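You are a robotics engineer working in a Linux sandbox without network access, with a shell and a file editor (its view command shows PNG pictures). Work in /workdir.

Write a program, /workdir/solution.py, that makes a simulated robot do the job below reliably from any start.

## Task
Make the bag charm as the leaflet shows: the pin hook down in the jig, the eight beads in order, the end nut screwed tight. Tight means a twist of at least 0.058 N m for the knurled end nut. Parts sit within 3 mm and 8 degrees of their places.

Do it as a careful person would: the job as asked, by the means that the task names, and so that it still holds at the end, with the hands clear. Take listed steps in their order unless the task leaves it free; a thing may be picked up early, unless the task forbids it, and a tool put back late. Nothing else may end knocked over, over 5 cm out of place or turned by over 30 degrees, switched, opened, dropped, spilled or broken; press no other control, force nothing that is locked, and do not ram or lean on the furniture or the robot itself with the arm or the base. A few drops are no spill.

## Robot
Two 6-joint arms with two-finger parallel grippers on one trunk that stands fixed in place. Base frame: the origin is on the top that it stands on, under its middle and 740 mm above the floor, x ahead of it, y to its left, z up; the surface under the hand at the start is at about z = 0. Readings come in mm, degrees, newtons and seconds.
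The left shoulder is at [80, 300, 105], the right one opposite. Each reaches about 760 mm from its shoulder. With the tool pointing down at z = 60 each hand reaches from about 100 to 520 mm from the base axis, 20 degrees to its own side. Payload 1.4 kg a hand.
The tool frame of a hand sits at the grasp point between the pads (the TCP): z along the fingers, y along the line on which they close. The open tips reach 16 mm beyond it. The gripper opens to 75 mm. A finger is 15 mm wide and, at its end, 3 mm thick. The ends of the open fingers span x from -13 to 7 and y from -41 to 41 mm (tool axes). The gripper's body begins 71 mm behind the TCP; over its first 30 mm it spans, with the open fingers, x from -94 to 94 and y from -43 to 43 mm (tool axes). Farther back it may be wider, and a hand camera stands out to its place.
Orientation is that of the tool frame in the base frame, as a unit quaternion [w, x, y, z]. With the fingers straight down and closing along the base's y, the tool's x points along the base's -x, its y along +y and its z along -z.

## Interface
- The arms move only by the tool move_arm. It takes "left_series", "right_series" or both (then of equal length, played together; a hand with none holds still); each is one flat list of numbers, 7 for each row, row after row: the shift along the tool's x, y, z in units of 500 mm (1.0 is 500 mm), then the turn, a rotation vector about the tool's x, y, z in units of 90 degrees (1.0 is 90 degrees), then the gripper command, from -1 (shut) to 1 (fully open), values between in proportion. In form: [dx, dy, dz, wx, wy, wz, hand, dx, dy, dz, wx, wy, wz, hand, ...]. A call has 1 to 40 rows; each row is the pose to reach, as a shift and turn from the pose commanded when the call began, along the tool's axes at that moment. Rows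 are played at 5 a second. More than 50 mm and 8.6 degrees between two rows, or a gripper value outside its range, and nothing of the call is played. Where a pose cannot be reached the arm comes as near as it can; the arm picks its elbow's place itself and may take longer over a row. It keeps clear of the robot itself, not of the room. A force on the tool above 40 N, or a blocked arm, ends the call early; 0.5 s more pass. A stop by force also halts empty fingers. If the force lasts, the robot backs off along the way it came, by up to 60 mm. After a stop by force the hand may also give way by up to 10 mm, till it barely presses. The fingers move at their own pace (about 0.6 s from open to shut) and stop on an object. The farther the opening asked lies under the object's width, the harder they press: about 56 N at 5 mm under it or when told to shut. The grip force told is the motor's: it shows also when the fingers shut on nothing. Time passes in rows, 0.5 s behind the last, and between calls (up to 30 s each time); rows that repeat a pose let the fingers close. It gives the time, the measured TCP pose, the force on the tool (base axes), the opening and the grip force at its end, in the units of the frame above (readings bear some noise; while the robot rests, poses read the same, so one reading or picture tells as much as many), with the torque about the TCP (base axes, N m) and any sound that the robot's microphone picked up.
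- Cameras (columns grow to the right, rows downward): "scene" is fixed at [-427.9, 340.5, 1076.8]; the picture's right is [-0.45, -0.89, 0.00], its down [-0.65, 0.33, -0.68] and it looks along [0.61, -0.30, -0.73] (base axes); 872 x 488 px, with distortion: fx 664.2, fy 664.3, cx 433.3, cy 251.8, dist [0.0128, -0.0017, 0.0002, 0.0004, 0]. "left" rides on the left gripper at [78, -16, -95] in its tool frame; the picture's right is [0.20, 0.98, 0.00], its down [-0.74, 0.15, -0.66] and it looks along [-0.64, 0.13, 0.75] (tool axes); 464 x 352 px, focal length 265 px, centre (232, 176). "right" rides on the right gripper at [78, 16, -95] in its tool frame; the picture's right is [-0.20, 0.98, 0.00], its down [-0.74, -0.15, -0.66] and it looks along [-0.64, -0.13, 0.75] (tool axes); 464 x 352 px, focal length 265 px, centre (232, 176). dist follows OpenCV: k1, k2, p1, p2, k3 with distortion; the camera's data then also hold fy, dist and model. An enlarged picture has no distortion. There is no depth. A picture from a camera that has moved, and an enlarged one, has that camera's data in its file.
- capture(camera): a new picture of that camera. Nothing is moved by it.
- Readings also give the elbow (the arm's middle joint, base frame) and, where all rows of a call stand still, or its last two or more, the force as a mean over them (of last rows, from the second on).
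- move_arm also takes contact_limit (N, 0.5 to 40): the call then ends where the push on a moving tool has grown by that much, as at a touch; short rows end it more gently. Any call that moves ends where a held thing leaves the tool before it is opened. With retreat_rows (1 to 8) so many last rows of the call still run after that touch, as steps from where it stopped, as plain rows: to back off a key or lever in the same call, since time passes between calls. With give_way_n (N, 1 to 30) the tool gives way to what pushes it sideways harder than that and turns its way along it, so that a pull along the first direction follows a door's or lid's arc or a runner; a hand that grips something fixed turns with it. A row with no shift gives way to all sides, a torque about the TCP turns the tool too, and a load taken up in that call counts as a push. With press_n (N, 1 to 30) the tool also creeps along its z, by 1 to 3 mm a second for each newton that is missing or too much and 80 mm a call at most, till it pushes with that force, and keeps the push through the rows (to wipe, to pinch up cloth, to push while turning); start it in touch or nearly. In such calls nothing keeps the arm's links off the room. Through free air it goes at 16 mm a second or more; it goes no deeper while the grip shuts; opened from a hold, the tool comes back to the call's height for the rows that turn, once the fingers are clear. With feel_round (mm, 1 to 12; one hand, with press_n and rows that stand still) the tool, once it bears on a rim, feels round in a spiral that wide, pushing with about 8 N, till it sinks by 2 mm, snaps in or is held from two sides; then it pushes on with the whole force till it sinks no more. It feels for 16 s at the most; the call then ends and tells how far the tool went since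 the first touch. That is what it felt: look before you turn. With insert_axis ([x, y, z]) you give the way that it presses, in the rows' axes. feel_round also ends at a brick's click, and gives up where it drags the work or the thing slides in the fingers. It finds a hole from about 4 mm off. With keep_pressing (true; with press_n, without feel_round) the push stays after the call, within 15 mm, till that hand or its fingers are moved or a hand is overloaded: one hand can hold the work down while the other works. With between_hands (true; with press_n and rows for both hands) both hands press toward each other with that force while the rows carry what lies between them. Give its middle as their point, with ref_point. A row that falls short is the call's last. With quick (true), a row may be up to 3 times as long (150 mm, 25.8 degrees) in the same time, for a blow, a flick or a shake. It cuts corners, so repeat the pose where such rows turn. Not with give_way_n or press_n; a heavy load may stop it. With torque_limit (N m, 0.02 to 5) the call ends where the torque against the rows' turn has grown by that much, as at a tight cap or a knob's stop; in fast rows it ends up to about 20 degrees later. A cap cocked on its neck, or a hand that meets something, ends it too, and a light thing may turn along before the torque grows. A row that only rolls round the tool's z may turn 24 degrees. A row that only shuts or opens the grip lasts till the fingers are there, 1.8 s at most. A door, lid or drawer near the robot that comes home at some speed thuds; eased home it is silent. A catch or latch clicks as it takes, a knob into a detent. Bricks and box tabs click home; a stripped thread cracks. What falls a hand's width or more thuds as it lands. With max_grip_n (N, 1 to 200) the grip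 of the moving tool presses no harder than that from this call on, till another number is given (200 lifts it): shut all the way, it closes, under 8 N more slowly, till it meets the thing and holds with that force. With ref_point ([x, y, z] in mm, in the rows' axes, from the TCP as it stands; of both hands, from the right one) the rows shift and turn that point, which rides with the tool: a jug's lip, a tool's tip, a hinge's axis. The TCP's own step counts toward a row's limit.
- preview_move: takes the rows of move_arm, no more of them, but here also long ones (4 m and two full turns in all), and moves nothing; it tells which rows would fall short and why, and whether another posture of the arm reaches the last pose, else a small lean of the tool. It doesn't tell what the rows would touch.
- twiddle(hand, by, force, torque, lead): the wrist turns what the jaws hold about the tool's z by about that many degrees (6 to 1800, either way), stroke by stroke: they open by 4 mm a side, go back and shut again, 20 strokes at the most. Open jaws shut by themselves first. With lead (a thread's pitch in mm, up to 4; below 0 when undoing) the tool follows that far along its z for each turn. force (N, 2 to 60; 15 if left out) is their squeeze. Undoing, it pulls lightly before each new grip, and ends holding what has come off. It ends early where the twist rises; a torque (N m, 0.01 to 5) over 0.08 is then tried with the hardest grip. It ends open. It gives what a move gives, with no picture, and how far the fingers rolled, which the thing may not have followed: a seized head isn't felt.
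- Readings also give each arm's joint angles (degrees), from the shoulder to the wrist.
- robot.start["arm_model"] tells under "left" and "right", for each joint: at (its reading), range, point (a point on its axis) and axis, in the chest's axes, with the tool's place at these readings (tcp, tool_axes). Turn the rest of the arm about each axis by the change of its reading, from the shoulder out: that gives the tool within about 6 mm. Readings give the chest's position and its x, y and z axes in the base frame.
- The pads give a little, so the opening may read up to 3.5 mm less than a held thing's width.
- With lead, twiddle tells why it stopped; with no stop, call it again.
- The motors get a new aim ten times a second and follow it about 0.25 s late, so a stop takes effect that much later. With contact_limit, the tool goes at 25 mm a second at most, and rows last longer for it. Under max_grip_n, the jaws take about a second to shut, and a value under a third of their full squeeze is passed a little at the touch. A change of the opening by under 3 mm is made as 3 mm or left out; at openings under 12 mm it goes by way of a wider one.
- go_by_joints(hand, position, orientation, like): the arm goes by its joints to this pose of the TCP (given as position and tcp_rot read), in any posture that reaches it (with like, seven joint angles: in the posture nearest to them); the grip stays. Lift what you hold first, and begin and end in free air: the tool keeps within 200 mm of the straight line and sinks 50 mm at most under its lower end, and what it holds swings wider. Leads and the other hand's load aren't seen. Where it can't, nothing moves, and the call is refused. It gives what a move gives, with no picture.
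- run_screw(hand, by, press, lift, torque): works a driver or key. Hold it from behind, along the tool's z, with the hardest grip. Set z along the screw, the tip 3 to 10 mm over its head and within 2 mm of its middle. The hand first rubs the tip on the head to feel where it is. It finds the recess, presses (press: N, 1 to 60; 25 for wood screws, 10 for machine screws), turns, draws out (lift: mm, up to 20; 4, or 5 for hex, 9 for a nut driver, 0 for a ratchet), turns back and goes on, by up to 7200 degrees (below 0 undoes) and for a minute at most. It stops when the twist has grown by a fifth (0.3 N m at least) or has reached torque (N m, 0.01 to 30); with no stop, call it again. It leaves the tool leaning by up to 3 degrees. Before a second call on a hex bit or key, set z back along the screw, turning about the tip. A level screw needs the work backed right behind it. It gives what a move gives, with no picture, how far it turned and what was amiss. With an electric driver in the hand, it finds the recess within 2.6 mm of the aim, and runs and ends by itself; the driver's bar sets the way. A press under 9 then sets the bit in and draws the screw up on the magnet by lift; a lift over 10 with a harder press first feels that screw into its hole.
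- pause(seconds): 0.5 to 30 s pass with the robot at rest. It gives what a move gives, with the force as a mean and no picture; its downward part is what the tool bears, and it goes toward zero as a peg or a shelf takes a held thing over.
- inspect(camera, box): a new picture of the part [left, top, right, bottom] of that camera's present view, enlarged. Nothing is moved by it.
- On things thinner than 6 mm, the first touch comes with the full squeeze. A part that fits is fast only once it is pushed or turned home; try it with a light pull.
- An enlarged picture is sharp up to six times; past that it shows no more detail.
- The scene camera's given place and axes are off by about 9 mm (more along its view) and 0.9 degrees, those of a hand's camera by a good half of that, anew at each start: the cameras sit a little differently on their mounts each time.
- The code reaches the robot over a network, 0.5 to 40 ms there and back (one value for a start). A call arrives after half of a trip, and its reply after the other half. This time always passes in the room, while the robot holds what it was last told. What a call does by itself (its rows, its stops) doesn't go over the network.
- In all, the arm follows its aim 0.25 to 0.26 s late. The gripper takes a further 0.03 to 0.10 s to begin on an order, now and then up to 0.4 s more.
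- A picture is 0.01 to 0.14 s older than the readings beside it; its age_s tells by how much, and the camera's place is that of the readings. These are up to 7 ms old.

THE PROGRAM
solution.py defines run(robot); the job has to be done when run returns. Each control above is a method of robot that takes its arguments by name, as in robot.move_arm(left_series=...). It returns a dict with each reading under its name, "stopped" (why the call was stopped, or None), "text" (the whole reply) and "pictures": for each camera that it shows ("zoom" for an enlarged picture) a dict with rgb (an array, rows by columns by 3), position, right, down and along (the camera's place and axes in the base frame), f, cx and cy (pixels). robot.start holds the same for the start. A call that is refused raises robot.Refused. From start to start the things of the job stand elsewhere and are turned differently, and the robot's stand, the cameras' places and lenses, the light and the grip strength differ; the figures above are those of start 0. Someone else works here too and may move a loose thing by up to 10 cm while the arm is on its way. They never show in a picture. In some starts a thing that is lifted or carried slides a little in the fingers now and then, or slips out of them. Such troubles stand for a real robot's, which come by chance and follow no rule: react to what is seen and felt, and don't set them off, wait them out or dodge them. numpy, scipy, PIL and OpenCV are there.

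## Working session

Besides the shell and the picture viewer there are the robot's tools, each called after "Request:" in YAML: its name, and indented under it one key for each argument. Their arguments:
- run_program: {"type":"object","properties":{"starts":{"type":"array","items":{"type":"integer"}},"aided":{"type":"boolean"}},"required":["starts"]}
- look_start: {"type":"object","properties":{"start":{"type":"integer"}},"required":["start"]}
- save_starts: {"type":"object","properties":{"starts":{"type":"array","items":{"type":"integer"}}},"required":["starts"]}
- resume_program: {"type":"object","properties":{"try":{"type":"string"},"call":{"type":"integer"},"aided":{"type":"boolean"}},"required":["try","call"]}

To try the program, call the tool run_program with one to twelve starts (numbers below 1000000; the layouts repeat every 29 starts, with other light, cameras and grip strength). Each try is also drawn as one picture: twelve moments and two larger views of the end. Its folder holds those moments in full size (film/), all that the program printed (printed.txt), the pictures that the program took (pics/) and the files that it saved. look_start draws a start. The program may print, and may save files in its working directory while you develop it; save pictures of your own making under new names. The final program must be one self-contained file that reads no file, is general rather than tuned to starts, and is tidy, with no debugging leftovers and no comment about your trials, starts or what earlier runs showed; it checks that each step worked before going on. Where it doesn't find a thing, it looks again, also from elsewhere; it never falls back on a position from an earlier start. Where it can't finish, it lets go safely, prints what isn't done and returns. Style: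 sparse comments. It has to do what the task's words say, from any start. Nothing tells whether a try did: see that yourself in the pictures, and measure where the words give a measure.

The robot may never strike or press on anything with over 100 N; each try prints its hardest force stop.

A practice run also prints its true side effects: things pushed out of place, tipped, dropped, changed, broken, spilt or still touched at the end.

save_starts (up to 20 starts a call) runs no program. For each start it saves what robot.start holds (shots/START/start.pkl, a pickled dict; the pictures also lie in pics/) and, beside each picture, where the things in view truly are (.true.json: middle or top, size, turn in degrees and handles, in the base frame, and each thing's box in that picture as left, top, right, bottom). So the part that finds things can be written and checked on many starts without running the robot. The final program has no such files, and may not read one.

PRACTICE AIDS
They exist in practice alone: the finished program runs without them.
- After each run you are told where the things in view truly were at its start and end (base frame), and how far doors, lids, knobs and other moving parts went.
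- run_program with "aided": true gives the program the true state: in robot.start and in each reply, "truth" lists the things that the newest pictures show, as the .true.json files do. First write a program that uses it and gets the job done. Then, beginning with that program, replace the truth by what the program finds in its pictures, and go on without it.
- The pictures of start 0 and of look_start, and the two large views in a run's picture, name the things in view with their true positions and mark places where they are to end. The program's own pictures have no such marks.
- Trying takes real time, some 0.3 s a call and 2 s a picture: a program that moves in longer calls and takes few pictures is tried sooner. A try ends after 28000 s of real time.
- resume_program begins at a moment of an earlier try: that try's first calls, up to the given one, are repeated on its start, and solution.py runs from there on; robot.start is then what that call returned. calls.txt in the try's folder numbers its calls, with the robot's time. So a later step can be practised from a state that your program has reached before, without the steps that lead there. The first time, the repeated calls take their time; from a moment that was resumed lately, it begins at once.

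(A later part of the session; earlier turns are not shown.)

```bash
cd /workdir; cat src/find.py src/survey.py
```

```text
# ---------------------------------------------------------- finding things

def resting_poses(kind, p):
    if kind.square:
        return upright_poses(kind, p)
    slants = [(0, 0)] + [(tilt, yaw) for tilt, step in ((25, 60), (50, 36), (70, 30)) for yaw in range(0, 360, step)]
    return [(p, spin(2, yaw * DEG) @ spin(1, tilt * DEG)) for tilt, yaw in slants + [(90, y) for y in range(0, 180, 15)]]


def lowest(kind, pose):
    return pose[0][2] + (kind.shape.points @ pose[1][2]).min()


def levelled(kind, R):
    """The axes, set exactly upright or lying where they nearly are."""
    z = R[:, 2]
    if kind.square:
        z = R[:, np.abs(R[2]).argmax()]
    flat = min((np.sign(z[2]) * UP, unit(z * [1, 1, 0])), key=lambda way: -way @ z)
    return turn(np.cross(z, flat)) @ R if flat @ z > np.cos(6 * DEG) else R


def settle(bench, view, kind, pose):
    """Slides a pose along the line of sight until the part rests on what lies under it."""
    p, R = pose[0], levelled(kind, pose[1])
    ray = unit(p - view.eye)
    options = {level: p + ray * (level - lowest(kind, (p, R))) / ray[2] for level in (0, REST_TOP, BOARD_TOP, JIG_TOP)}
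    level = min(options, key=lambda z: norm(options[z] - p) + 40 * (bench.ground(options[z]) != z))
    return options[level], R


def has_colour(view, kind, pose):
    """Whether what shows inside the part's outline is coloured like it."""
    p, R = pose
    rim = trace(outline(p + kind.shape.points @ R.T, view.eye), 2.0)[0]
    points = np.concatenate([p + share * (rim - p) for share in (0.25, 0.5, 0.7, 0.85)])
    points = points[view.inside(view.project(points)) & ~view.covered(points)]
    if len(points) < 10:
        return False
    colours = sample(view.colours(), view.project(points))
    if kind.name == "nut":
        return all(bead_coloured(colours, name).mean() < 0.25 for name in ("teal", "purple", "orange", "pink", "green", "gold"))
    if kind.name == "white":
        return (is_tint(colours, "grey", 0.25) & (colours[:, 0] > 0)).mean() > 0.35
    return bead_coloured(colours, kind.name).mean() > (0.1 if kind.name == "gold" else 0.25)


def is_shown(view, kind, fit):
    least = {"nut": 0.36, "white": 0.4, "gold": 0.33}.get(kind.name, 0.25)
    return fit is not None and fit.score > least and fit.shown > 0.5 and has_colour(view, kind, fit.pose)


def recognise(bench, view, kind, place, reach):
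    """The pose of a resting part near a place, or None."""
    grain = max(0.5, 1.2 * view.depth(place) / view.f)
    poses = resting_poses(kind, place)
    matches = match(view, kind.shape, poses[:1], reach, grain) + match(view, kind.shape, poses[1:], reach, grain, 5)
    fits = [Fit([view], kind.shape, pose, [6, 6, 6, 0.25, 0.25, 0.25], reach=2.4 * grain) for _, pose in matches]
    fits = [fit for fit in fits if is_shown(view, kind, fit) and -12 < lowest(kind, fit.pose) - bench.ground(fit.p) < 14]
    if not fits:
        return None
    return settle(bench, view, kind, max(fits, key=lambda fit: fit.evidence + 5 * (abs(fit.R[2, 2]) > 0.99)).pose)


def hole_contrast(view, part, direction):
    """How much the middle of a part's face differs from the rest of that face."""
    face, axes = part.p + direction * part.kind.height / 2, axes_along(direction)
    colours = view.colours()
    core, rest = (sample(colours, view.project(face + np.concatenate([ring(r, 0, 16) for r in radii]) @ axes.T))
                  for radii in ((0.6, 1.3, 2.0), (4.0, 5.0)))
    return float(np.percentile(norm(core - np.median(rest, 0)), 70) - np.median(norm(rest - np.median(rest, 0))))


def nearest_arm(bench, place):
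    arms = [arm for arm in bench.arms.values() if not len(arm.load)]
    return min(arms, key=lambda arm: abs(norm(place[:2] - shoulder(arm.side)[:2]) - 300))


def find_hole(bench, part, view):
    """Turns the nut's or the cube's axes so that the hole opens at its lower end."""
    x, y, z = part.R.T
    faces = sorted([x, y, z, -x, -y, -z] if part.kind.square else [z, -z], key=lambda face: -face[2])
    for _ in range(4):
        for face in list(faces):
            centre = part.p + face * part.kind.height / 2
            if (face @ unit(view.eye - centre) > 0.3 and bench.sight(view.eye, centre, [], [part], 3.0) > 0.15
                    and not view.covered(centre[None])[0]):
                holed = hole_contrast(view, part, face) > 0.2
                faces = [face] if holed else [f for f in faces if f @ face < 0.5 and (f @ face > -0.5 or not part.kind.square)]
                if all(abs(f @ faces[0]) > 0.5 for f in faces) and len(faces) < (3 if part.kind.square else 2):
                    across = min((x, y, z), key=lambda axis: abs(axis @ faces[0]))
                    part.R = np.c_[across, np.cross(-faces[0], across), -faces[0]]
                    return
        arm = nearest_arm(bench, part.p)
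        open_faces = [f for f in faces if f[2] > -0.5]
        face = max(open_faces or faces, key=lambda f: bench.sight(part.p + 200 * unit(f + UP), part.p + 8 * f, [], [part], 3.0))
        bench.look(arm, part.p + 8 * face, lambda way: 2 * np.minimum(way @ face, 0.7), without=[part], skip=3.0)
        view = bench.close_up(arm, part.p, 22)
        fit = search(view, part.kind.shape, [part.pose], 8, [4, 4, 4, 0.03, 0.03, 0.03])
        if fit:
            view.slide(part.p - fit.p)
    raise Trouble(f"the hole of the {part.kind.name} part was not seen")


def slanting(tried):
    """The merit of looking down at half a right angle, from another side than before."""
    return lambda way: -2 * np.abs(way[:, 2] - 0.7) - sum(np.maximum(way @ other - 0.6, 0) * 3 for other in tried)


def examine(bench, part):
    """Looks at a resting part from near and corrects its pose; tells whether it is there."""
    arm, tried = nearest_arm(bench, part.p), []
    for _ in range(2):
        bench.look(arm, part.p, slanting(tried), without=[part])
        view = bench.close_up(arm, part.p, 28)
        tried.append(unit(view.eye - part.p))
        pose = recognise(bench, view, part.kind, part.p, 12)
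        if pose:
            part.p, part.R = pose
            if part.kind.square or part.kind.name == "nut":
                find_hole(bench, part, view)
            return True
    return False


def candidates(bench, kind, views, near):
    """Places where the views show something that may be this part and is not yet accounted for."""
    masks = [bench.hidden(view) for view in views]
    blobs = np.reshape([view.on_level(uv, 12) for view, mask in zip(views, masks)
                        for name, uv, _ in colour_blobs(view, mask) if name == kind.name], (-1, 3))
    blobs = [np.median(blobs[members], 0) for members in clusters(blobs, 15, 6)] if len(blobs) else []
    spots = list(Mosaic(views, masks, 13).spots(120))
    x, y = grid([-64, -21, 21, 64], [-40, 0, 40])
    cells = [place for p, R in bench.boards for place in p + np.c_[x, y, 0 * x + 19] @ R.T]
    things, fresh = [part.p for part in bench.parts], []
    for place in blobs + spots + cells:
        above = place[None] * [1, 1, 0] + 20 * UP
        if (all(norm(place[:2] - p[:2]) > 15 for p in things) and min(norm(place - shoulder(side)) for side in SIDE) < 740
                and bench.distance(above, bench.parts + bench.boards)[0] > 2):
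            things.append(place)
            fresh.append(place)
    if near is not None:
        fresh.sort(key=lambda place: norm(place[:2] - near[:2]) > 130)
    return fresh[:12] + [place for place in fresh[12:] if bench.ground(place) == BOARD_TOP or kind.name == "nut"][:30]


def hunt(bench, kind, views, near, moves):
    """Checks the candidates in close-ups, first from the scene camera, then from up to moves places of an arm."""
    places = candidates(bench, kind, views, near)
    for move in range(moves + 1):
        if not places:
            break
        camera = nearest_arm(bench, places[0]) if move else bench.scene
        if move:
            try:
                bench.look(camera, places[0], slanting([]), (240, 300, 370), skip=15.0)
            except Trouble:
                places.pop(0)
                continue
        whole = bench.zoom(camera, (0, 0), 1)
        hidden, checked = bench.hidden(whole), [0]
        for number, place in enumerate(places):
            uv = whole.project(place)
            if whole.inside(uv, 25) and not hidden[int(uv[1]), int(uv[0])] and (not move or norm(place - whole.eye) < 400):
                checked.append(number)
                pose = recognise(bench, bench.close_up(camera, place, 40), kind, place, 24)
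                if pose and all(norm(pose[0] - part.p) > 12 for part in bench.parts):
                    bench.parts.append(Part(kind, pose))
                    return bench.parts[-1]
        places = [place for number, place in enumerate(places) if not move or number not in checked]
    return None


def fresh_views(bench, near):
    """Yields ever wider sets of views: around the place where a thing was lost, then of the whole table."""
    if near is None:
        yield bench.views
    else:
        arm, views = nearest_arm(bench, near), []
        for _ in range(3):
            bench.look(arm, near, slanting([unit(view.eye - near) for view in views]), (300, 370), skip=30.0)
            views.append(bench.capture(arm))
        yield views
    for poses in (OUTSKIRTS, SURVEY + OUTSKIRTS):
        views = list(look_round(bench, poses))
        yield views + scene_tiles(bench)


def find_part(bench, kind, near=None):
    for views in fresh_views(bench, near):
        part = hunt(bench, kind, views, near, 5)
        if part:
            return part
    raise Trouble(f"a {kind.name} part was not found")


def lay_pin(bench, view, pose):
    """The pose of a pin that shows like this and rests on its rest or on the ground."""
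    p, R = pose
    uv = view.project(np.array([p, p + PIN_TIP * R[:, 2]]))
    ends = view.on_level(uv, PIN_RESTING)
    if bench.rest is None or to_fixture(ends.mean(0) * [1, 1, 0], bench.rest, REST_BOXES[:1]) > 0:
        ends = np.array([view.on_level(at, bench.ground(view.on_level(at, 10)) + r) for at, r in zip(uv, (6, 1.3))])
    return ends[0], turn(np.cross(R[:, 2], unit(ends[1] - ends[0]))) @ R


def lying_pin(middle, way, roll=0.0):
    return middle - 60 * way, np.c_[UP, np.cross(way, UP), way] @ spin(2, roll)


def rolled(views, pose):
    """The fit of the hook at that turn about the pin's length at which it shows best."""
    p, R = pose
    fits = [Fit(views, HOOK, (p, R @ spin(2, roll * DEG)), [0.3] * 3 + [0.005, 0.005, 0.04], R, reach=0.8)
            for roll in range(-90, 90, 10)]
    return max(fits, key=lambda fit: fit.score)


def examine_pin(bench, middle, way):
    """Looks for the pin about a place, along a direction either way; notes its pose and tells whether it is there."""
    arm, tried = nearest_arm(bench, middle), []
    for _ in range(2):
        bench.look(arm, middle, lambda ways: slanting(tried)(ways) - np.abs(ways @ way), (300, 370), [bench.pin], 12.0)
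        whole = bench.close_up(arm, middle, 120)
        tried.append(unit(whole.eye - middle))
        poses = [lying_pin(middle, spin(2, yaw * DEG) @ way * sense, roll)
                 for yaw in np.arange(-6, 7, 1.5) for sense in (-1, 1) for roll in (0, np.pi / 2)]
        fit = search(whole, PIN.shape, poses, 40, [6, 6, 6, 0.05, 0.05, 0.05], grain=0.7, count=5)
        if fit is None:
            continue
        p, R = lay_pin(bench, whole, fit.pose)
        bench.look(arm, p, lambda ways: slanting([])(ways) - 2 * np.abs(ways @ R[:, 2] + 0.4), without=[bench.pin], skip=12.0)
        near = bench.close_up(arm, p, 36)
        fit = search(near, SHANK, [(p, R)], 12, [3, 3, 3, 0.003, 0.01, 0.01], R[:, [2, 0, 1]])
        hook = fit and rolled([near], fit.pose)
        if hook and min(hook.score, fit.score) > 0.25:
            bench.pin = Pin(lay_pin(bench, near, hook.pose))
            return True
    return False


def streaks(bench, views):
    """The middles and directions of thin straight streaks on the table, the plainest first."""
    found = []
    for view in views:
        mosaic = Mosaic([view], [bench.hidden(view)], 4)
        odd = mosaic.oddness() * cv2.erode(mosaic.seen.astype(np.uint8), np.ones((5, 5)))
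        free = to_fixture(mosaic.places, bench.jig, JIG_BOXES) > 10
        found += mosaic.rectangles(odd * free, np.array([60, 2.6]), 3)
    lines = []
    for score, (p, R) in sorted(found, key=lambda line: -line[0]):
        if score > 0.04 and all(norm(across(p - q, way)) > 15 or abs(R[:, 0] @ way) < 0.98 for q, way in lines):
            lines.append((p + 4 * UP, R[:, 0]))
    return lines


def find_pin(bench, near=None):
    if bench.pin is not None:
        near = bench.pin.at(60)
        if examine_pin(bench, near, unit(bench.pin.R[:, 2] * [1, 1, 0])):
            return
    elif near is None and bench.rest is not None:
        near = bench.rest[0] + PIN_RESTING * UP
        if examine_pin(bench, near, bench.rest[1][:, 0]):
            return
    bench.pin = None
    for views in fresh_views(bench, near):
        if any(examine_pin(bench, *line) for line in streaks(bench, views)[:4]):
            return
    raise Trouble("the pin was not found")


# -------------------------------------------------------------- the survey

# inward turn, radius, height, swing and tilt of the poses that each arm looks from
SURVEY = [(-25, 200, 190, 0, 12), (15, 200, 190, 0, 12), (55, 200, 190, 0, 12), (95, 200, 190, 10, 15),
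          (85, 300, 160, -55, 15), (65, 340, 180, 45, 22), (50, 400, 200, -10, 28), (25, 300, 130, 55, 25),
          (5, 380, 170, -10, 20), (-5, 330, 130, 75, 10)]
OUTSKIRTS = [(130, 200, 190, 0, 20), (100, 330, 190, 20, 25), (30, 470, 170, 0, 35), (0, 470, 170, 0, 35),
             (-30, 370, 190, 0, 25), (-70, 230, 190, 0, 15), (-120, 200, 190, 0, 15)]


def scene_tiles(bench):
    return [bench.zoom(bench.scene, uv, 2.7) for uv in itertools.product((145, 436, 727), (81, 244, 407))]


def look_round(bench, poses):
    """Yields the view from each of these poses of each arm."""
    for arm in bench.arms.values():
        for pose in poses:
            q = bench.polar_pose(arm, *pose)
            if q is not None:
                bench.travel(arm, q, grip=75)
                yield bench.capture(arm)
        bench.park(arm)


def gather_views(bench):
    """Wide views, close-ups of beads and fingertip sightings from all three cameras."""
    for arm in bench.arms.values():
        bench.park(arm)
    wide, close, tips = scene_tiles(bench), [], []
    for number, view in enumerate(look_round(bench, SURVEY)):
        arm = view.camera
        wide.append(view)
        spots = [uv for _, uv, _ in colour_blobs(view, bench.hidden(view))]
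        close += [bench.zoom(arm, uv, 6) for uv in spots if norm(view.on_level(uv, 10) - view.eye) < 480]
        for sign in (-1, 1) if number % 3 == 1 else ():
            p, R = arm.pose
            tips.append(fingertip(bench.close_up(arm, p + R @ [4, sign * 39, 12], 20), sign))
    return wide, close, [tip for tip in tips if tip]


def upright_poses(kind, p):
    return [(p, spin(2, yaw * DEG)) for yaw in (range(0, 90, 10) if kind.square else [0])]


def calibrate(bench, wide, close, tips):
    """Calibrates the arms and cameras on the beads, and gives those."""
    blobs = [(view, name, uv) for view in wide for name, uv, _ in colour_blobs(view, bench.hidden(view))]
    beads = calibrate_roughly(bench.cameras, blobs, tips)
    for reach in (6, 2):
        sightings = []
        for view in close + [view for view in wide if view.camera is bench.scene]:
            view.update()
            for kind, mark in beads:
                p = mark.state[:3]
                if view.inside(view.project(p), 12 * view.f / view.depth(p)):
                    fit = search(view, kind.shape, upright_poses(kind, p), reach, [6, 6, 6, 0.01, 0.01, 1], count=2)
                    if fit and fit.score > 0.38:
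                        sightings.append(Sighting(view, mark, view.project(fit.p), 0.5))
            view.fields.clear()
        for kind, mark in beads:
            mark.level, mark.doubt = rest_level(kind, mark.state[2] - 2), 0.5
        if len(sightings) < 12:
            raise Trouble("too few beads are in view to calibrate on")
        adjust(bench.cameras, sightings, tips)
    for view in wide + close:
        view.update()
    return [Part(kind, mark.pose) for kind, mark in beads if any(s.mark is mark for s in sightings)]


def fit_fixture(views, masks, shape, pose):
    def shows(view, mask):
        uv = view.project(pose[0] + 15 * UP)
        return view.inside(uv, 20) and not mask[int(uv[1]), int(uv[0])] and 50 < view.depth(pose[0]) < 2 * view.f

    views = [view for view, mask in zip(views, masks) if shows(view, mask)]
    return Fit(views, shape, Fit(views, shape, pose, LYING_FLAT, reach=7).pose, LYING_FLAT, reach=2.5)


def woodiness(mosaic):
    colours = mosaic.colours
    return np.clip(-4 * (colours[..., 1] + colours[..., 2]), 0, 1) * is_tint(colours, "wood", 0.3) * (colours[..., 0] > -0.2)


def clutter_map(bench, mosaic):
    """Distances to the large unknown things: where no view shows bare table."""
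    flat = mosaic.places * [1, 1, 0]
    known = [to_fixture(flat, *fixture) for fixture in bench.fixtures()] + [to_feet(flat) - 10]
    unknown = (mosaic.seen & ~mosaic.bare & (np.min(known, 0) > 8)).astype(np.uint8)
    large = cv2.morphologyEx(unknown, cv2.MORPH_OPEN, cv2.getStructuringElement(cv2.MORPH_ELLIPSE, (13, 13)))
    return np.maximum(cv2.distanceTransform(1 - large, cv2.DIST_L2, 5) * mosaic.CELL - 10, 0)


def find_fixtures(bench, views):
    """Finds the leaflet, the boards, the jig, the pin's rest and the clutter."""
    for _ in range(2):
        bench.leaflet = find_leaflet(views[:9] + views[9::2], bench.leaflet)[0]
    bench.leaflet_doubt = 15.0
    masks = [bench.hidden(view) for view in views]
    low, high = Mosaic(views, masks, 9), Mosaic(views, masks, JIG_TOP)

    def best(found, shape):
        fits = [fit_fixture(views, masks, shape, pose) for _, pose in found]
        return sorted([fit for fit in fits if fit.score > 0.2], key=lambda fit: -fit.score)

    jigs = best(high.rectangles(woodiness(high), JIG_HALF, 3), JIG)
    if not jigs:
        raise Trouble("the jig was not found")
    bench.jig = jigs[0].pose
    grey = is_tint(low.colours, "grey", 0.17) & (low.colours[..., 0] > 0)
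    bench.boards = [fit.pose for fit in best(low.rectangles(grey, BOARD_HALF, 3), BOARD)[:2]]
    wood = woodiness(low) * (to_fixture(low.places, bench.jig, JIG_BOXES) > 12)
    bench.rest = next((fit.pose for fit in best(low.rectangles(wood, REST_HALF, 2), REST)), None)
    bench.clutter = clutter_map(bench, low)
    for view in views:
        view.fields.clear()


def survey(bench):
    bench.leaflet = find_leaflet([bench.make_view(bench.scene, bench.robot.start["pictures"]["scene"])])[0]
    wide, close, tips = gather_views(bench)
    bench.parts = calibrate(bench, wide, close, tips)
    bench.views = wide
    find_fixtures(bench, wide)
```

```bash
cd /workdir; cat src/vision.py src/shapes.py
```

```text
# ---------------------------------------------------------------- pictures

# log(red / green) and log(blue / green), less those of the table top
TINTS = {"table": (0, 0), "grey": (-0.29, 0.26), "wood": (-0.12, -0.17), "gold": (-0.05, -0.5),
         "orange": (0.41, -0.33), "teal": (-1.1, 0.31), "purple": (0.14, 0.97), "pink": (0.1, 0.41),
         "green": (-0.79, -0.2)}


def log_colours(rgb):
    """Brightness and two colour ratios, as logarithms."""
    r, g, b = np.moveaxis(np.log(np.asarray(rgb, np.float32) + 4), -1, 0)
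    return np.stack([(r + g + b) / 3, r - g, b - g], -1)


def table_colour(rgb):
    colours = log_colours(cv2.blur(rgb, (3, 3))[::2, ::2]).reshape(-1, 3)
    middle = np.array([4.55, 0.37, -0.35])
    for spread in (0.2, 0.12, 0.08):
        near = (norm(colours[:, 1:] - middle[1:]) < spread) & (colours[:, 0] > 3.8)
        if near.mean() < 0.04:
            return None
        middle = np.median(colours[near], 0)
    return middle


def sample(image, uv):
    """Values at picture positions, where pixel centres lie at halves."""
    at = (np.reshape(uv, (-1, 2)) - 0.5).astype(np.float32)
    rows = -(-len(at) // 1000)
    padded = np.resize(at, (rows, 1000, 2))
    values = cv2.remap(image, padded, None, cv2.INTER_LINEAR, borderMode=cv2.BORDER_REPLICATE)
    return values.reshape(rows * 1000, -1)[:len(at)].reshape(np.shape(uv)[:-1] + image.shape[2:])


class FixedCamera:
    USUAL, SPREAD = np.zeros(6), np.r_[7.0, 7.0, 16.0, [0.8 * DEG] * 3]
    side, joints = "scene", np.zeros(6)

    def __init__(self, picture):
        self.errors = np.zeros(6)
        self.given = np.array(picture["position"]), picture_axes(picture)

    def picture_joints(self, picture):
        return self.joints

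    def camera_pose(self, joints, errors=None):
        errors = self.errors if errors is None else errors
        batch = np.shape(joints)[:-1]
        return (np.broadcast_to(self.given[0] + self.given[1] @ errors[:3], batch + (3,)),
                np.broadcast_to(self.given[1] @ turn(errors[3:]), batch + (3, 3)))


class View:
    """A picture, with the pose of its camera by the present calibration."""

    def __init__(self, camera, picture, table):
        self.camera, self.table = camera, table
        self.rgb = np.ascontiguousarray(picture["rgb"])
        self.f, self.centre = picture["f"], np.array([picture["cx"], picture["cy"]])
        self.size = np.array(self.rgb.shape[1::-1])
        self.joints = camera.picture_joints(picture)
        self.hands, self.fields = [], {}
        self.update()

    def update(self):
        self.eye, self.axes = self.camera.camera_pose(self.joints)
        self.tools = [(arm.pose_at(q), opening) for arm, q, opening in self.hands]

    def slide(self, by):
        self.eye = self.eye + by
        self.tools = [((p + by * (hand[0] is self.camera), R), opening)
                      for hand, ((p, R), opening) in zip(self.hands, self.tools)]

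    def covered(self, points):
        hidden = np.zeros(len(points), bool)
        for pose, opening in self.tools:
            if norm(pose[0] - points[0]) < norm(self.eye - points[0]) + 50:
                hidden |= behind_fingers(self.eye, points, pose, opening)
        return hidden

    def colours(self, blur=0.7):
        return log_colours(cv2.GaussianBlur(self.rgb.astype(np.float32), (0, 0), blur)) - self.table.astype(np.float32)

    def depth(self, points):
        return (points - self.eye) @ self.axes[:, 2]

    def project(self, points):
        v = (points - self.eye) @ self.axes
        return v[..., :2] / np.maximum(v[..., 2:], 1.0) * self.f + self.centre

    def inside(self, uv, border=0):
        return np.all((uv > border) & (uv < self.size - border), -1)

    def ray(self, uv):
        v = (np.asarray(uv) - self.centre) / self.f
        return unit(v @ self.axes[:, :2].T + self.axes[:, 2])

    def on_level(self, uv, z):
        ray = self.ray(uv)
        return self.eye + ray * ((z - self.eye[2]) / np.minimum(ray[..., 2], -1e-3))[..., None]


def is_tint(colours, name, within):
    return norm(colours[..., 1:] - np.array(TINTS[name], np.float32)) < within


def find_leaflet(views, around=None):
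    """Place and yaw of the leaflet's lower edge: printed paper with table before and beside it."""
    slope = np.array([0, np.sin(LEAFLET_LEAN), np.cos(LEAFLET_LEAN)])
    half = LEAFLET_WIDTH / 2
    x, up = grid(np.linspace(8 - half, half - 8, 11), [6, 40, 90, 150, 210, 260, 290])
    sheet = x[:, None] * X + up[:, None] * slope
    edge = np.array([x * X - 9 * Y for x in np.linspace(5 - half, half - 5, 24)])
    sides = np.array([s * (half + 9) * X + up * slope for s in (-1, 1) for up in np.linspace(0, 150, 10)])
    maps = []
    for view in views:
        colours = view.colours()
        table = is_tint(colours, "table", 0.15) & (colours[..., 0] > -0.7)
        paper = is_tint(colours, "grey", 0.16) & (colours[..., 0] > 0.35)
        ink = cv2.morphologyEx(colours[..., 0], cv2.MORPH_BLACKHAT, np.ones((9, 9))) > 0.25
        printed = np.minimum(cv2.blur((ink * cv2.blur(paper * 1.0, (9, 9))).astype(np.float32), (31, 31)) * 40, 1)
        maps.append(((paper * (0.3 + printed) - 1.5 * table).astype(np.float32),
                     (table - 0.7 * paper).astype(np.float32)))

    def scores(x, y, yaw):
        feet, axes = np.stack([x, y, 0 * x], -1)[:, None], np.swapaxes(spin(2, yaw), 1, 2)
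        total = 0
        for view, (inner, outer) in zip(views, maps):
            for points, image, weight in ((sheet, inner, 2.0), (edge, outer, 1.0), (sides, outer, 0.7)):
                uv = view.project(feet + points @ axes)
                total = total + weight * (sample(image, uv) * view.inside(uv)).mean(1)
        return total

    def best(x, y, yaw, count):
        found = np.concatenate([scores(x[i:i + 4000], y[i:i + 4000], yaw[i:i + 4000]) for i in range(0, len(x), 4000)])
        return [(found[i], x[i], y[i], yaw[i]) for i in np.argsort(-found)[:count]]

    def polish(guess):
        for step in (8, 4, 2):
            dx, dy, dyaw = grid(*[np.arange(-2, 3) * step] * 3)
            guess = best(guess[1] + dx, guess[2] + dy, guess[3] + dyaw / half, 1)[0]
        return guess

    if around is None:
        x, y, yaw = grid(np.arange(100, 750, 20.0), np.arange(-500, 520, 20.0), np.arange(-200, 25, 7.5) * DEG)
        facing = np.abs(wrap(np.arctan2(y, x - 200) - yaw - np.pi / 2)) < 70 * DEG
        guesses = best(x[facing], y[facing], yaw[facing], 12)
    else:
        dx, dy, dyaw = grid(*[np.arange(-3, 4) * 10.0] * 3)
        guesses = best(around[0][0] + dx, around[0][1] + dy, around[1] + dyaw / half, 3)
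    score, x, y, yaw = max(map(polish, guesses))
    return (np.array([x, y, 0.0]), yaw), score


def paint_spheres(view, centres, radii):
    """Marks the pixels that these spheres cover."""
    mask = np.zeros(view.rgb.shape[:2], np.uint8)
    for centre, radius, depth in zip(centres, radii, view.depth(centres)):
        if depth > radius + 25:
            ball = centre + radius * unit(np.array(list(itertools.product((-1, 0, 1), repeat=3))))
            cv2.fillConvexPoly(mask, cv2.convexHull(view.project(ball).astype(np.int32)), 1)
    return mask > 0


def paint_hull(view, points):
    mask = np.zeros(view.rgb.shape[:2], np.uint8)
    points = points[view.depth(points) > 20]
    if len(points) > 2:
        cv2.fillConvexPoly(mask, cv2.convexHull(view.project(points).astype(np.int32)), 1)
    return mask > 0


def leaflet_points(foot, yaw, border=0.0):
    x, up = grid(np.linspace(-1, 1, 9) * (LEAFLET_WIDTH / 2 + border), np.linspace(0, LEAFLET_LENGTH + border, 7))
    return foot + np.c_[x, up * np.sin(LEAFLET_LEAN), up * np.cos(LEAFLET_LEAN)] @ spin(2, yaw).T


# tint, tolerance, range of brightness and radius of the beads that stand out by colour
BLOBS = {"teal": ("teal", 0.55, -1.3, 2, 9.5), "purple": ("purple", 0.42, -1.3, 2, 11.0),
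         "orange": ("orange", 0.24, -0.7, 2, 12.8), "pink": ("pink", 0.19, -0.2, 2, 10.3),
         "green": ("green", 0.38, -1.0, 2, 11.0), "white": ("grey", 0.17, 0.25, 2, 10.3),
         "gold": ("gold", 0.23, -0.2, 2, 8.5), "black": ("grey", 0.25, -3, -0.4, 10.0)}


def bead_coloured(colours, name):
    tint, within, dimmest, brightest, _ = BLOBS[name]
    return is_tint(colours, tint, within) & (colours[..., 0] > dimmest) & (colours[..., 0] < brightest)


def colour_blobs(view, hidden):
    """Bead-sized round patches of each bead colour: kind and picture position."""
    colours = view.colours()
    found = []
    for kind, (*_, radius) in BLOBS.items():
        mask = bead_coloured(colours, kind)
        for outline in cv2.findContours(mask.astype(np.uint8), cv2.RETR_EXTERNAL, cv2.CHAIN_APPROX_NONE)[0]:
            moments = cv2.moments(cv2.convexHull(outline))
            if moments["m00"] < 12 or cv2.contourArea(outline) < 0.6 * moments["m00"]:
                continue
            uv = np.array([moments["m10"], moments["m01"]]) / moments["m00"] + 0.5
            place, ray = view.on_level(uv, 10), view.ray(uv)
            expected = radius * view.f / view.depth(place) / np.sqrt(ray @ view.axes[:, 2])
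            size = (np.sqrt(moments["m00"] / np.pi) + 0.5) / expected
            spread = np.linalg.eigvalsh([[moments["mu20"], moments["mu11"]], [moments["mu11"], moments["mu02"]]])
            if (ray[2] < -0.3 and 0.62 < size < 1.35 and spread[1] < 3.5 * spread[0]
                    and view.inside(uv, expected) and not hidden[int(uv[1]), int(uv[0])]):
                found.append((kind, uv, size))
    return found


class Mosaic:
    """The table from above at one level: the median of what the views show there."""

    CELL, CORNER, SHAPE = 2.5, np.array([-250, -700]), (420, 560)

    @classmethod
    def at(cls, image, points):
        cell = np.clip(np.rint((points[..., :2] - cls.CORNER) / cls.CELL).astype(int), 0, np.array(cls.SHAPE) - 1)
        return image[cell[..., 0], cell[..., 1]]

    def __init__(self, views, masks, level):
        flat = np.dstack(np.indices(self.SHAPE)) * self.CELL + self.CORNER
        self.places = np.dstack([flat, np.full(self.SHAPE, level)]).astype(np.float32)
        layers = np.full(self.places.shape + (len(views),), 9999, np.int16)
        count, self.bare = np.zeros(self.SHAPE, int), np.zeros(self.SHAPE, bool)
        for number, (view, mask) in enumerate(zip(views, masks)):
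            local = (self.places - view.eye.astype(np.float32)) @ view.axes.astype(np.float32)
            uv = local[..., :2] / np.maximum(local[..., 2:], 1) * np.float32(view.f) + view.centre.astype(np.float32)
            seen = view.inside(uv, 2) & (local[..., 2] > 50) & (view.eye[2] - level > 0.45 * norm(local))
            seen[seen] = ~mask[tuple(uv[seen].astype(int).T[::-1])]
            if seen.any():
                colours = sample(view.colours(), uv[seen])
                layers[seen, :, number] = 1000 * colours
                self.bare[seen] |= is_tint(colours, "table", 0.14) & (colours[:, 0] > -0.9)
                count += seen
        layers.sort()
        middle = sum(np.take_along_axis(layers, np.maximum(count - k, 0)[..., None, None] // 2, -1)[..., 0] for k in (0, 1))
        self.seen = count > 0
        self.colours = np.where(self.seen[..., None], middle / 2000, 0).astype(np.float32)

    def rectangles(self, likeness, half, count):
        """The best places and yaws of rectangles filled with likeness and bare around, with scores."""
        span = int((norm(half) + 14) / self.CELL)
        offsets = np.stack(np.meshgrid(*[np.arange(-span, span + 1) * self.CELL] * 2, [0], indexing="ij"), -1)[:, :, 0]
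        best, yaws = np.zeros((2,) + self.SHAPE)
        for yaw in np.arange(0, 180, 4) * DEG:
            beyond = (np.abs(offsets @ spin(2, yaw))[..., :2] - half).max(-1)
            inner, outer = beyond < 0, (beyond > 2) & (beyond < 14)
            score = cv2.filter2D(likeness.astype(np.float32), -1, inner / inner.sum() - outer / outer.sum())
            yaws[score > best] = yaw
            best = np.maximum(best, score)
        found = []
        for _ in range(count):
            at = np.unravel_index(best.argmax(), best.shape)
            yaw = yaws[at]
            found.append((best[at], (self.places[at] * [1.0, 1, 0], spin(2, yaw))))
            best[to_box(self.places, self.places[at], yaw, np.r_[half, 1]) < half[1]] = -1
        return found

    def oddness(self):
        around = cv2.medianBlur(np.clip(self.colours * 60 + 128, 0, 255).astype(np.uint8), 13) / 60 - 128 / 60
        return np.minimum(norm((self.colours - around) * [0.6, 1, 1]), 0.4)

    def spots(self, count):
        """Places of bead-sized spots that differ from what lies around them, the plainest first."""
        odd = cv2.GaussianBlur(self.oddness(), (0, 0), 1.3)
        odd = (odd - 0.8 * cv2.blur(odd, (13, 13))) * cv2.erode(self.seen.astype(np.uint8), np.ones((7, 7)))
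        peaks = np.argwhere((odd == cv2.dilate(odd, np.ones((7, 7)))) & (odd > 0.03))
        peaks = peaks[np.argsort(-odd[tuple(peaks.T)])[:count]]
        return self.places[tuple(peaks.T)].astype(float)


# ------------------------------------------------- shapes and their fitting

HOLE = 3.1


def ring(radius, z, count=72):
    a = np.arange(count) * 2 * np.pi / count
    return np.c_[radius * np.cos(a), radius * np.sin(a), np.full(count, z)]


def rectangle(half_x, half_y, z, x=0.0):
    return np.array([(x + s * half_x, t * half_y, z) for s, t in ((-1, -1), (1, -1), (1, 1), (-1, 1))], float)


def trace(corners, gap, closed=True):
    """Evenly spaced points and directions along a line through corners."""
    corners = np.r_[corners, corners[:1]] if closed else np.asarray(corners, float)
    steps = np.diff(corners, axis=0)
    length = np.r_[0, np.cumsum(norm(steps))]
    count = max(2, int(length[-1] / gap))
    at = (np.arange(count) + 0.5) / count * length[-1]
    i = np.searchsorted(length, at) - 1
    return corners[i] + unit(steps[i]) * (at - length[i])[:, None], unit(steps[i])


def outline(points, eye):
    """The corners of a convex body's outline as seen from the eye."""
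    v = (points - eye) @ axes_along(unit(points.mean(0) - eye))
    hull = cv2.convexHull((1e3 * v[:, :2] / v[:, 2:]).astype(np.float32), returnPoints=False)
    return points[hull.ravel()]


class Solid:
    """A convex body with lines on its faces, given as (corners, normal of the face; None on a round side)."""

    def __init__(self, points, lines, gap):
        self.points, self.gap = points, gap
        self.lines = [(*trace(corners, gap), normal) for corners, normal in lines]

    def edges(self, eye):
        parts = [trace(outline(self.points, eye), self.gap)]
        for points, directions, normal in self.lines:
            facing = np.sum(unit(eye - points) * (unit(points * [1, 1, 0]) if normal is None else normal), -1) > 0.15
            parts.append((points[facing], directions[facing]))
        return [np.concatenate(part) for part in zip(*parts)]


class Wire:
    """A round wire along corners, with a radius at each."""

    def __init__(self, corners, radii, gap):
        self.points, self.directions = trace(corners, gap, closed=False)
        length = np.r_[0, np.cumsum(norm(np.diff(corners, axis=0)))]
        at = (np.arange(len(self.points)) + 0.5) / len(self.points) * length[-1]
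        self.radii = np.interp(at, length, np.broadcast_to(radii, len(length)))[:, None]

    def edges(self, eye):
        aside = unit(np.cross(self.directions, eye - self.points)) * self.radii
        return np.r_[self.points + aside, self.points - aside], np.r_[self.directions, self.directions]


class Group:
    def __init__(self, *shapes):
        self.shapes = shapes

    def edges(self, eye):
        return [np.concatenate(part) for part in zip(*(shape.edges(eye) for shape in self.shapes))]


class Raised:
    def __init__(self, shape, by):
        self.shape, self.by = shape, by * UP

    def edges(self, eye):
        points, directions = self.shape.edges(eye - self.by)
        return points + self.by, directions


class Stack:
    """Solids at heights on one axis, seen from above; those from the blank one on only hide the others."""

    def __init__(self, levels, blank=None):
        self.levels, self.blank = levels, blank

    def edges(self, eye):
        parts = []
        for number, (solid, height) in enumerate(self.levels[:self.blank]):
            points, directions = Raised(solid, height).edges(eye)
            shown = np.ones(len(points), bool)
            for cover, level in self.levels[number + 1:number + 3]:
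                rim = outline(cover.points + level * UP, eye) - eye
                sides = (points - eye) @ np.cross(rim, np.roll(rim, 1, 0)).T
                shown &= (sides > 0).any(1) & (sides < 0).any(1)
            parts.append((points[shown], directions[shown]))
        return [np.concatenate(part) for part in zip(*parts)]


def turned_part(profile, holes=(-1, 1)):
    """A body of revolution from its upper half's (radius, height) pairs, ending at the flat's rim."""
    flat, top = profile[-1]
    points = np.concatenate([ring(r, s * z) for r, z in profile for s in (-1, 1)])
    lines = [(ring(flat, s * top), s * UP) for s in (-1, 1)] + [(ring(HOLE, s * top), s * UP) for s in holes]
    if len(profile) == 2:
        lines += [(ring(profile[0][0], s * profile[0][1]), None) for s in (-1, 1)]
    return Solid(points, lines, 0.9)


def ball(radius, flat, half_height):
    angles = np.linspace(0, np.arccos(flat / radius), 12)
    return turned_part([(radius * np.cos(a), half_height * np.sin(a) / np.sin(angles[-1])) for a in angles])


def barrel(radius, flat, half_height):
    return turned_part([(radius - (radius - flat) * s * s, s * half_height) for s in np.linspace(0, 1, 8)])


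def cube(half, chamfer):
    faces = [spin(0, k * np.pi / 2) for k in range(4)] + [spin(1, s * np.pi / 2) for s in (-1, 1)]
    lines = [(rectangle(half - chamfer, half - chamfer, half) @ R.T, R @ UP) for R in faces]
    return Solid(np.concatenate([corners for corners, _ in lines]), lines, 0.9)


def block(half_x, half_y, height, gap, marks=()):
    top = rectangle(half_x, half_y, height)
    return Solid(np.r_[top, top * [1, 1, 0]], [(corners, UP) for corners in (top, *marks)], gap)


class Kind:
    def __init__(self, name, shape, width, height, count):
        self.name, self.shape, self.count = name, shape, count
        self.width, self.height = width, height
        self.square = name in ("purple", "green")


KINDS = {kind.name: kind for kind in (
    Kind("gold", turned_part([(9, 3.3), (7.85, 4.5)]), 18, 9, 2),
    Kind("teal", barrel(8.45, 6.5, 10), 17, 20, 2),
    Kind("white", ball(10, 5.5, 9), 20, 18, 2),
    Kind("orange", ball(12.4, 6.25, 11.55), 25, 23, 1),
    Kind("purple", cube(8.5, 1.0), 17, 17, 1),
    Kind("nut", turned_part([(7.55, 6.35), (6.35, 7.6)], holes=()), 15, 15, 1),
    Kind("pink", ball(10, 5.5, 9), 20, 18, 1),
    Kind("green", cube(8.5, 1.0), 17, 17, 1),
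    Kind("black", barrel(8.45, 6.5, 10), 17, 20, 1))}
ORDER = ["gold", "teal", "white", "orange", "white", "purple", "teal", "gold"]
NUT = KINDS["nut"]

BOARD_TOP, JIG_TOP, REST_TOP = 10.0, 33.5, 6.0
BOARD_HALF, JIG_HALF, REST_HALF = np.array([[85.0, 60.0], [39.9, 24.9], [65.0, 20.0]])
BOARD = block(*BOARD_HALF, BOARD_TOP, 5.0)
JIG = block(*JIG_HALF, JIG_TOP, 1.5, [rectangle(9.35, 3.0, JIG_TOP)])
REST = block(*REST_HALF, REST_TOP, 2.5)
LYING_FLAT = [8, 8, 0.01, 1e-4, 1e-4, 0.15]

# the pin's origin lies under its collar, its z runs to the tip and its x across the hook
COLLAR, PIN_TIP, HOOK_END, PIN_RESTING = 3.0, 146.5, -28.0, 21.5
LOOP = np.array([(1.2, 0, -1.5), (3.5, 0, -4.2), (7, 0, -14), (7, 0, -20.6), (4, 0, -25.1), (0, 0, -26.25)])
HOOK = Wire(np.r_[LOOP, LOOP[-2::-1] * [-1, 1, 1]], 1.8, 0.6)
DISC = Solid(np.r_[ring(6, 0), ring(6, COLLAR)], [(ring(6, 0), -UP), (ring(6, COLLAR), UP)], 0.6)
POINT = Solid(np.r_[ring(1.5, -10), ring(1.5, -2.5), ring(0.45, 0)], [], 0.25)


def rod(low, high, gap=1.2):
    return Wire(np.array([low, high])[:, None] * UP, 1.5, gap)


SHANK = Group(DISC, rod(COLLAR + 2, PIN_TIP - 10), Raised(POINT, PIN_TIP))
PIN = Kind("pin", Group(HOOK, SHANK), 3, PIN_TIP, 1)
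FINGER = np.array([(-0.2, -2, -0.9), (-11, -2, -0.9), (0.5, -2, -14), (-22.5, -2, -14), (0, -0.1, 0), (0, 1, 0),
                   (-0.1, 1.2, -0.9), (1, 2.8, -14), (-21, 2.8, -14), (-11, 1.2, -0.9)])


def behind_fingers(eye, points, pose, opening):
    """Which points the fingers or body of a hand at this pose hide from the eye."""
    p, R = pose
    eye, points = (eye - p) @ R, (points - p) @ R
    hidden = np.zeros(len(points), bool)
    for sign, out in itertools.product((-1, 1), (0.4, 2, 5, 9, 14, 20)):
        share = (sign * (opening / 2 + out) - eye[1]) / (points[:, 1] - eye[1] + 1e-9)
        x, _, z = (eye + share[:, None] * (points - eye)).T
        thick = np.interp(z, [-60, -8, 16], [30, 6, 3])
        hidden |= ((share > 0) & (share < 1) & (z < 17) & (z > -70) & (out < thick)
                   & (x < 7.5 - 0.06 * z) & (x > np.interp(z, [-60, -30, 17], [-70, -41, -5])))
    share = (-62 - eye[2]) / (points[:, 2] - eye[2] + 1e-9)
    x, y, _ = (eye + share[:, None] * (points - eye)).T
    return hidden | ((share > 0) & (share < 1) & (x < 14) & (x > -95) & (np.abs(y) < 50))


def seen_edges(view, shape, pose):
    """World points of a shape's visible edges, their picture positions and normals there."""
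    p, R = pose
    points, directions = shape.edges((view.eye - p) @ R)
    points, directions = p + points @ R.T, directions @ R.T
    uv = view.project(points)
    along = unit(view.project(points + 0.1 * directions) - uv)
    keep = view.inside(uv, 3) & ~view.covered(points)
    return points[keep], uv[keep], along[keep] @ [[0, 1], [-1, 0]], keep.mean()


def edge_field(view, shrink):
    """Edge direction as a doubled-angle vector of up to unit length, at a lower resolution."""
    if shrink not in view.fields:
        image = view.rgb.astype(np.float32)
        if shrink > 1:
            image = cv2.resize(image, None, fx=1 / shrink, fy=1 / shrink, interpolation=cv2.INTER_AREA)
        image = cv2.GaussianBlur(image, (0, 0), 0.8 if shrink > 1 else 1.1)
        light = image.mean(2, keepdims=True) + 30
        dx, dy = (cv2.Sobel(image, -1, *order) / (8 * light) for order in ((1, 0), (0, 1)))
        xx, yy, xy = (dx * dx).sum(2), (dy * dy).sum(2), (dx * dy).sum(2)
        view.fields[shrink] = np.stack([xx - yy, 2 * xy], -1) / (xx + yy + 0.035 ** 2)[..., None]
    return view.fields[shrink]


def doubled(normals):
    return np.c_[normals[:, 0] ** 2 - normals[:, 1] ** 2, 2 * normals[:, 0] * normals[:, 1]]


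def match(view, shape, poses, reach, grain=0.5, count=3):
    """The best of these poses, each slid across the view by up to reach; grain is mm a cell."""
    scale = view.f / view.depth(poses[0][0])
    shrink = max(1, int(round(grain * scale)))
    r = int(np.ceil(reach * scale / shrink))
    field = np.pad(edge_field(view, shrink), ((r, r + 1), (r, r + 1), (0, 0)))
    windows = np.lib.stride_tricks.sliding_window_view(field, (2 * r + 1, 2 * r + 1), (0, 1))
    found = []
    for p, R in poses:
        _, uv, normals, _ = seen_edges(view, shape, (p, R))
        if len(uv) < 12:
            continue
        column, row = (uv / shrink).astype(int).T
        scores = np.einsum("nc,ncij->ij", doubled(normals).astype(np.float32), windows[row, column]) / (len(uv) + 25)
        i, j = np.unravel_index(scores.argmax(), scores.shape)
        ray = view.ray(view.project(p) + shrink * np.array([j - r, i - r]))
        found.append((float(scores[i, j]), (view.eye + ray * norm(p - view.eye), R)))
    return sorted(found, key=lambda f: -f[0])[:count]


def edge_offsets(view, uv, normals, reach):
    """How far along each normal the likeliest edge lies, and how clear it is (0 to 1)."""
    if "smooth" not in view.fields:
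        view.fields["smooth"] = cv2.GaussianBlur(view.rgb.astype(np.float32), (0, 0), 0.7)
    step = max(0.5, reach / 12)
    steps = np.arange(-int(reach / step) - 2, int(reach / step) + 3) * step
    across = normals @ [[0, 1], [-1, 0]]
    at = uv[:, None, None] + steps[:, None, None] * normals[:, None, None] + np.array([[-1.5], [0], [1.5]]) * across[:, None, None]
    profile = sample(view.fields["smooth"], at).mean(2)
    slope = norm(profile[:, 2:] - profile[:, :-2]) / (2 * step) / (profile.mean((1, 2))[:, None] + 30)
    before, middle, after = slope[:, :-2], slope[:, 1:-1], slope[:, 2:]
    clear = middle ** 2 / (middle ** 2 + 0.03 ** 2) * ((middle >= before) & (middle > after))
    pick = (clear * middle ** 0.3 * np.exp(-(steps[2:-2] / reach) ** 2)).argmax(1)
    a, b, c = (v[np.arange(len(uv)), pick] for v in (before, middle, after))
    return steps[2:-2][pick] + step * np.clip(0.5 * (a - c) / (a - 2 * b + c - 1e-9), -0.5, 0.5), clear[np.arange(len(uv)), pick]


class Fit:
    """A shape's pose, fitted to the edges in some views.

    It is held to the prior pose by spread: shifts and turns along and about the given axes.
    """

    def __init__(self, views, shape, pose, spread, axes=np.eye(3), prior=None, reach=1.2):
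        self.p, self.R = pose
        prior = pose if prior is None else prior
        hold = np.kron(np.eye(2), axes.T) / np.asarray(spread, float)[:, None]
        for share in (1, 1, 0.6, 0.4, 0.25, 0.2, 0.2):
            rows, wants = [hold], [-hold @ np.r_[self.p - prior[0], rotvec(self.R @ prior[1].T)]]
            support, self.shown = [], 0.0
            for view in views:
                points, uv, normals, shown = seen_edges(view, shape, self.pose)
                if len(points) < 8:
                    continue
                scale = view.f / view.depth(points)
                span = max(2.0, reach * share * scale.mean())
                offset, clear = edge_offsets(view, uv, normals, span)
                push = normals @ view.axes[:, :2].T - np.sum(normals * (uv - view.centre), 1)[:, None] / view.f * view.axes[:, 2]
                weight = np.sqrt(clear / (1 + (offset / (0.35 * span)) ** 2)) / max(1.0, 0.12 * scale.mean())
                rows.append(np.c_[push, np.cross(points - self.p, push)] * (scale * weight)[:, None])
                wants.append(offset * weight)
                facing = np.sum(sample(edge_field(view, 1), uv + offset[:, None] * normals) * doubled(normals), 1)
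                support.append(np.maximum(facing, 0) * np.exp(-(offset / max(1.0, 0.2 * scale.mean())) ** 2))
                self.shown = max(self.shown, shown)
            rows = np.concatenate(rows)
            self.doubt = np.linalg.inv(rows.T @ rows)
            change = self.doubt @ (rows.T @ np.concatenate(wants))
            self.p, self.R = self.p + change[:3], turn(change[3:]) @ self.R
        support = np.concatenate(support + [np.zeros(10)])
        self.score, self.evidence = support.mean(), (support - 0.3).sum()

    @property
    def pose(self):
        return self.p, self.R


def search(view, shape, poses, reach, spread, axes=np.eye(3), grain=0.5, count=3, others=()):
    """The best fit that grows from the best matches; None if the shape is out of view."""
    fits = [Fit([view, *others], shape, pose, spread, axes, reach=2.4 * grain)
            for _, pose in match(view, shape, poses, reach, grain, count)]
    return max(fits, key=lambda fit: fit.evidence, default=None)
```

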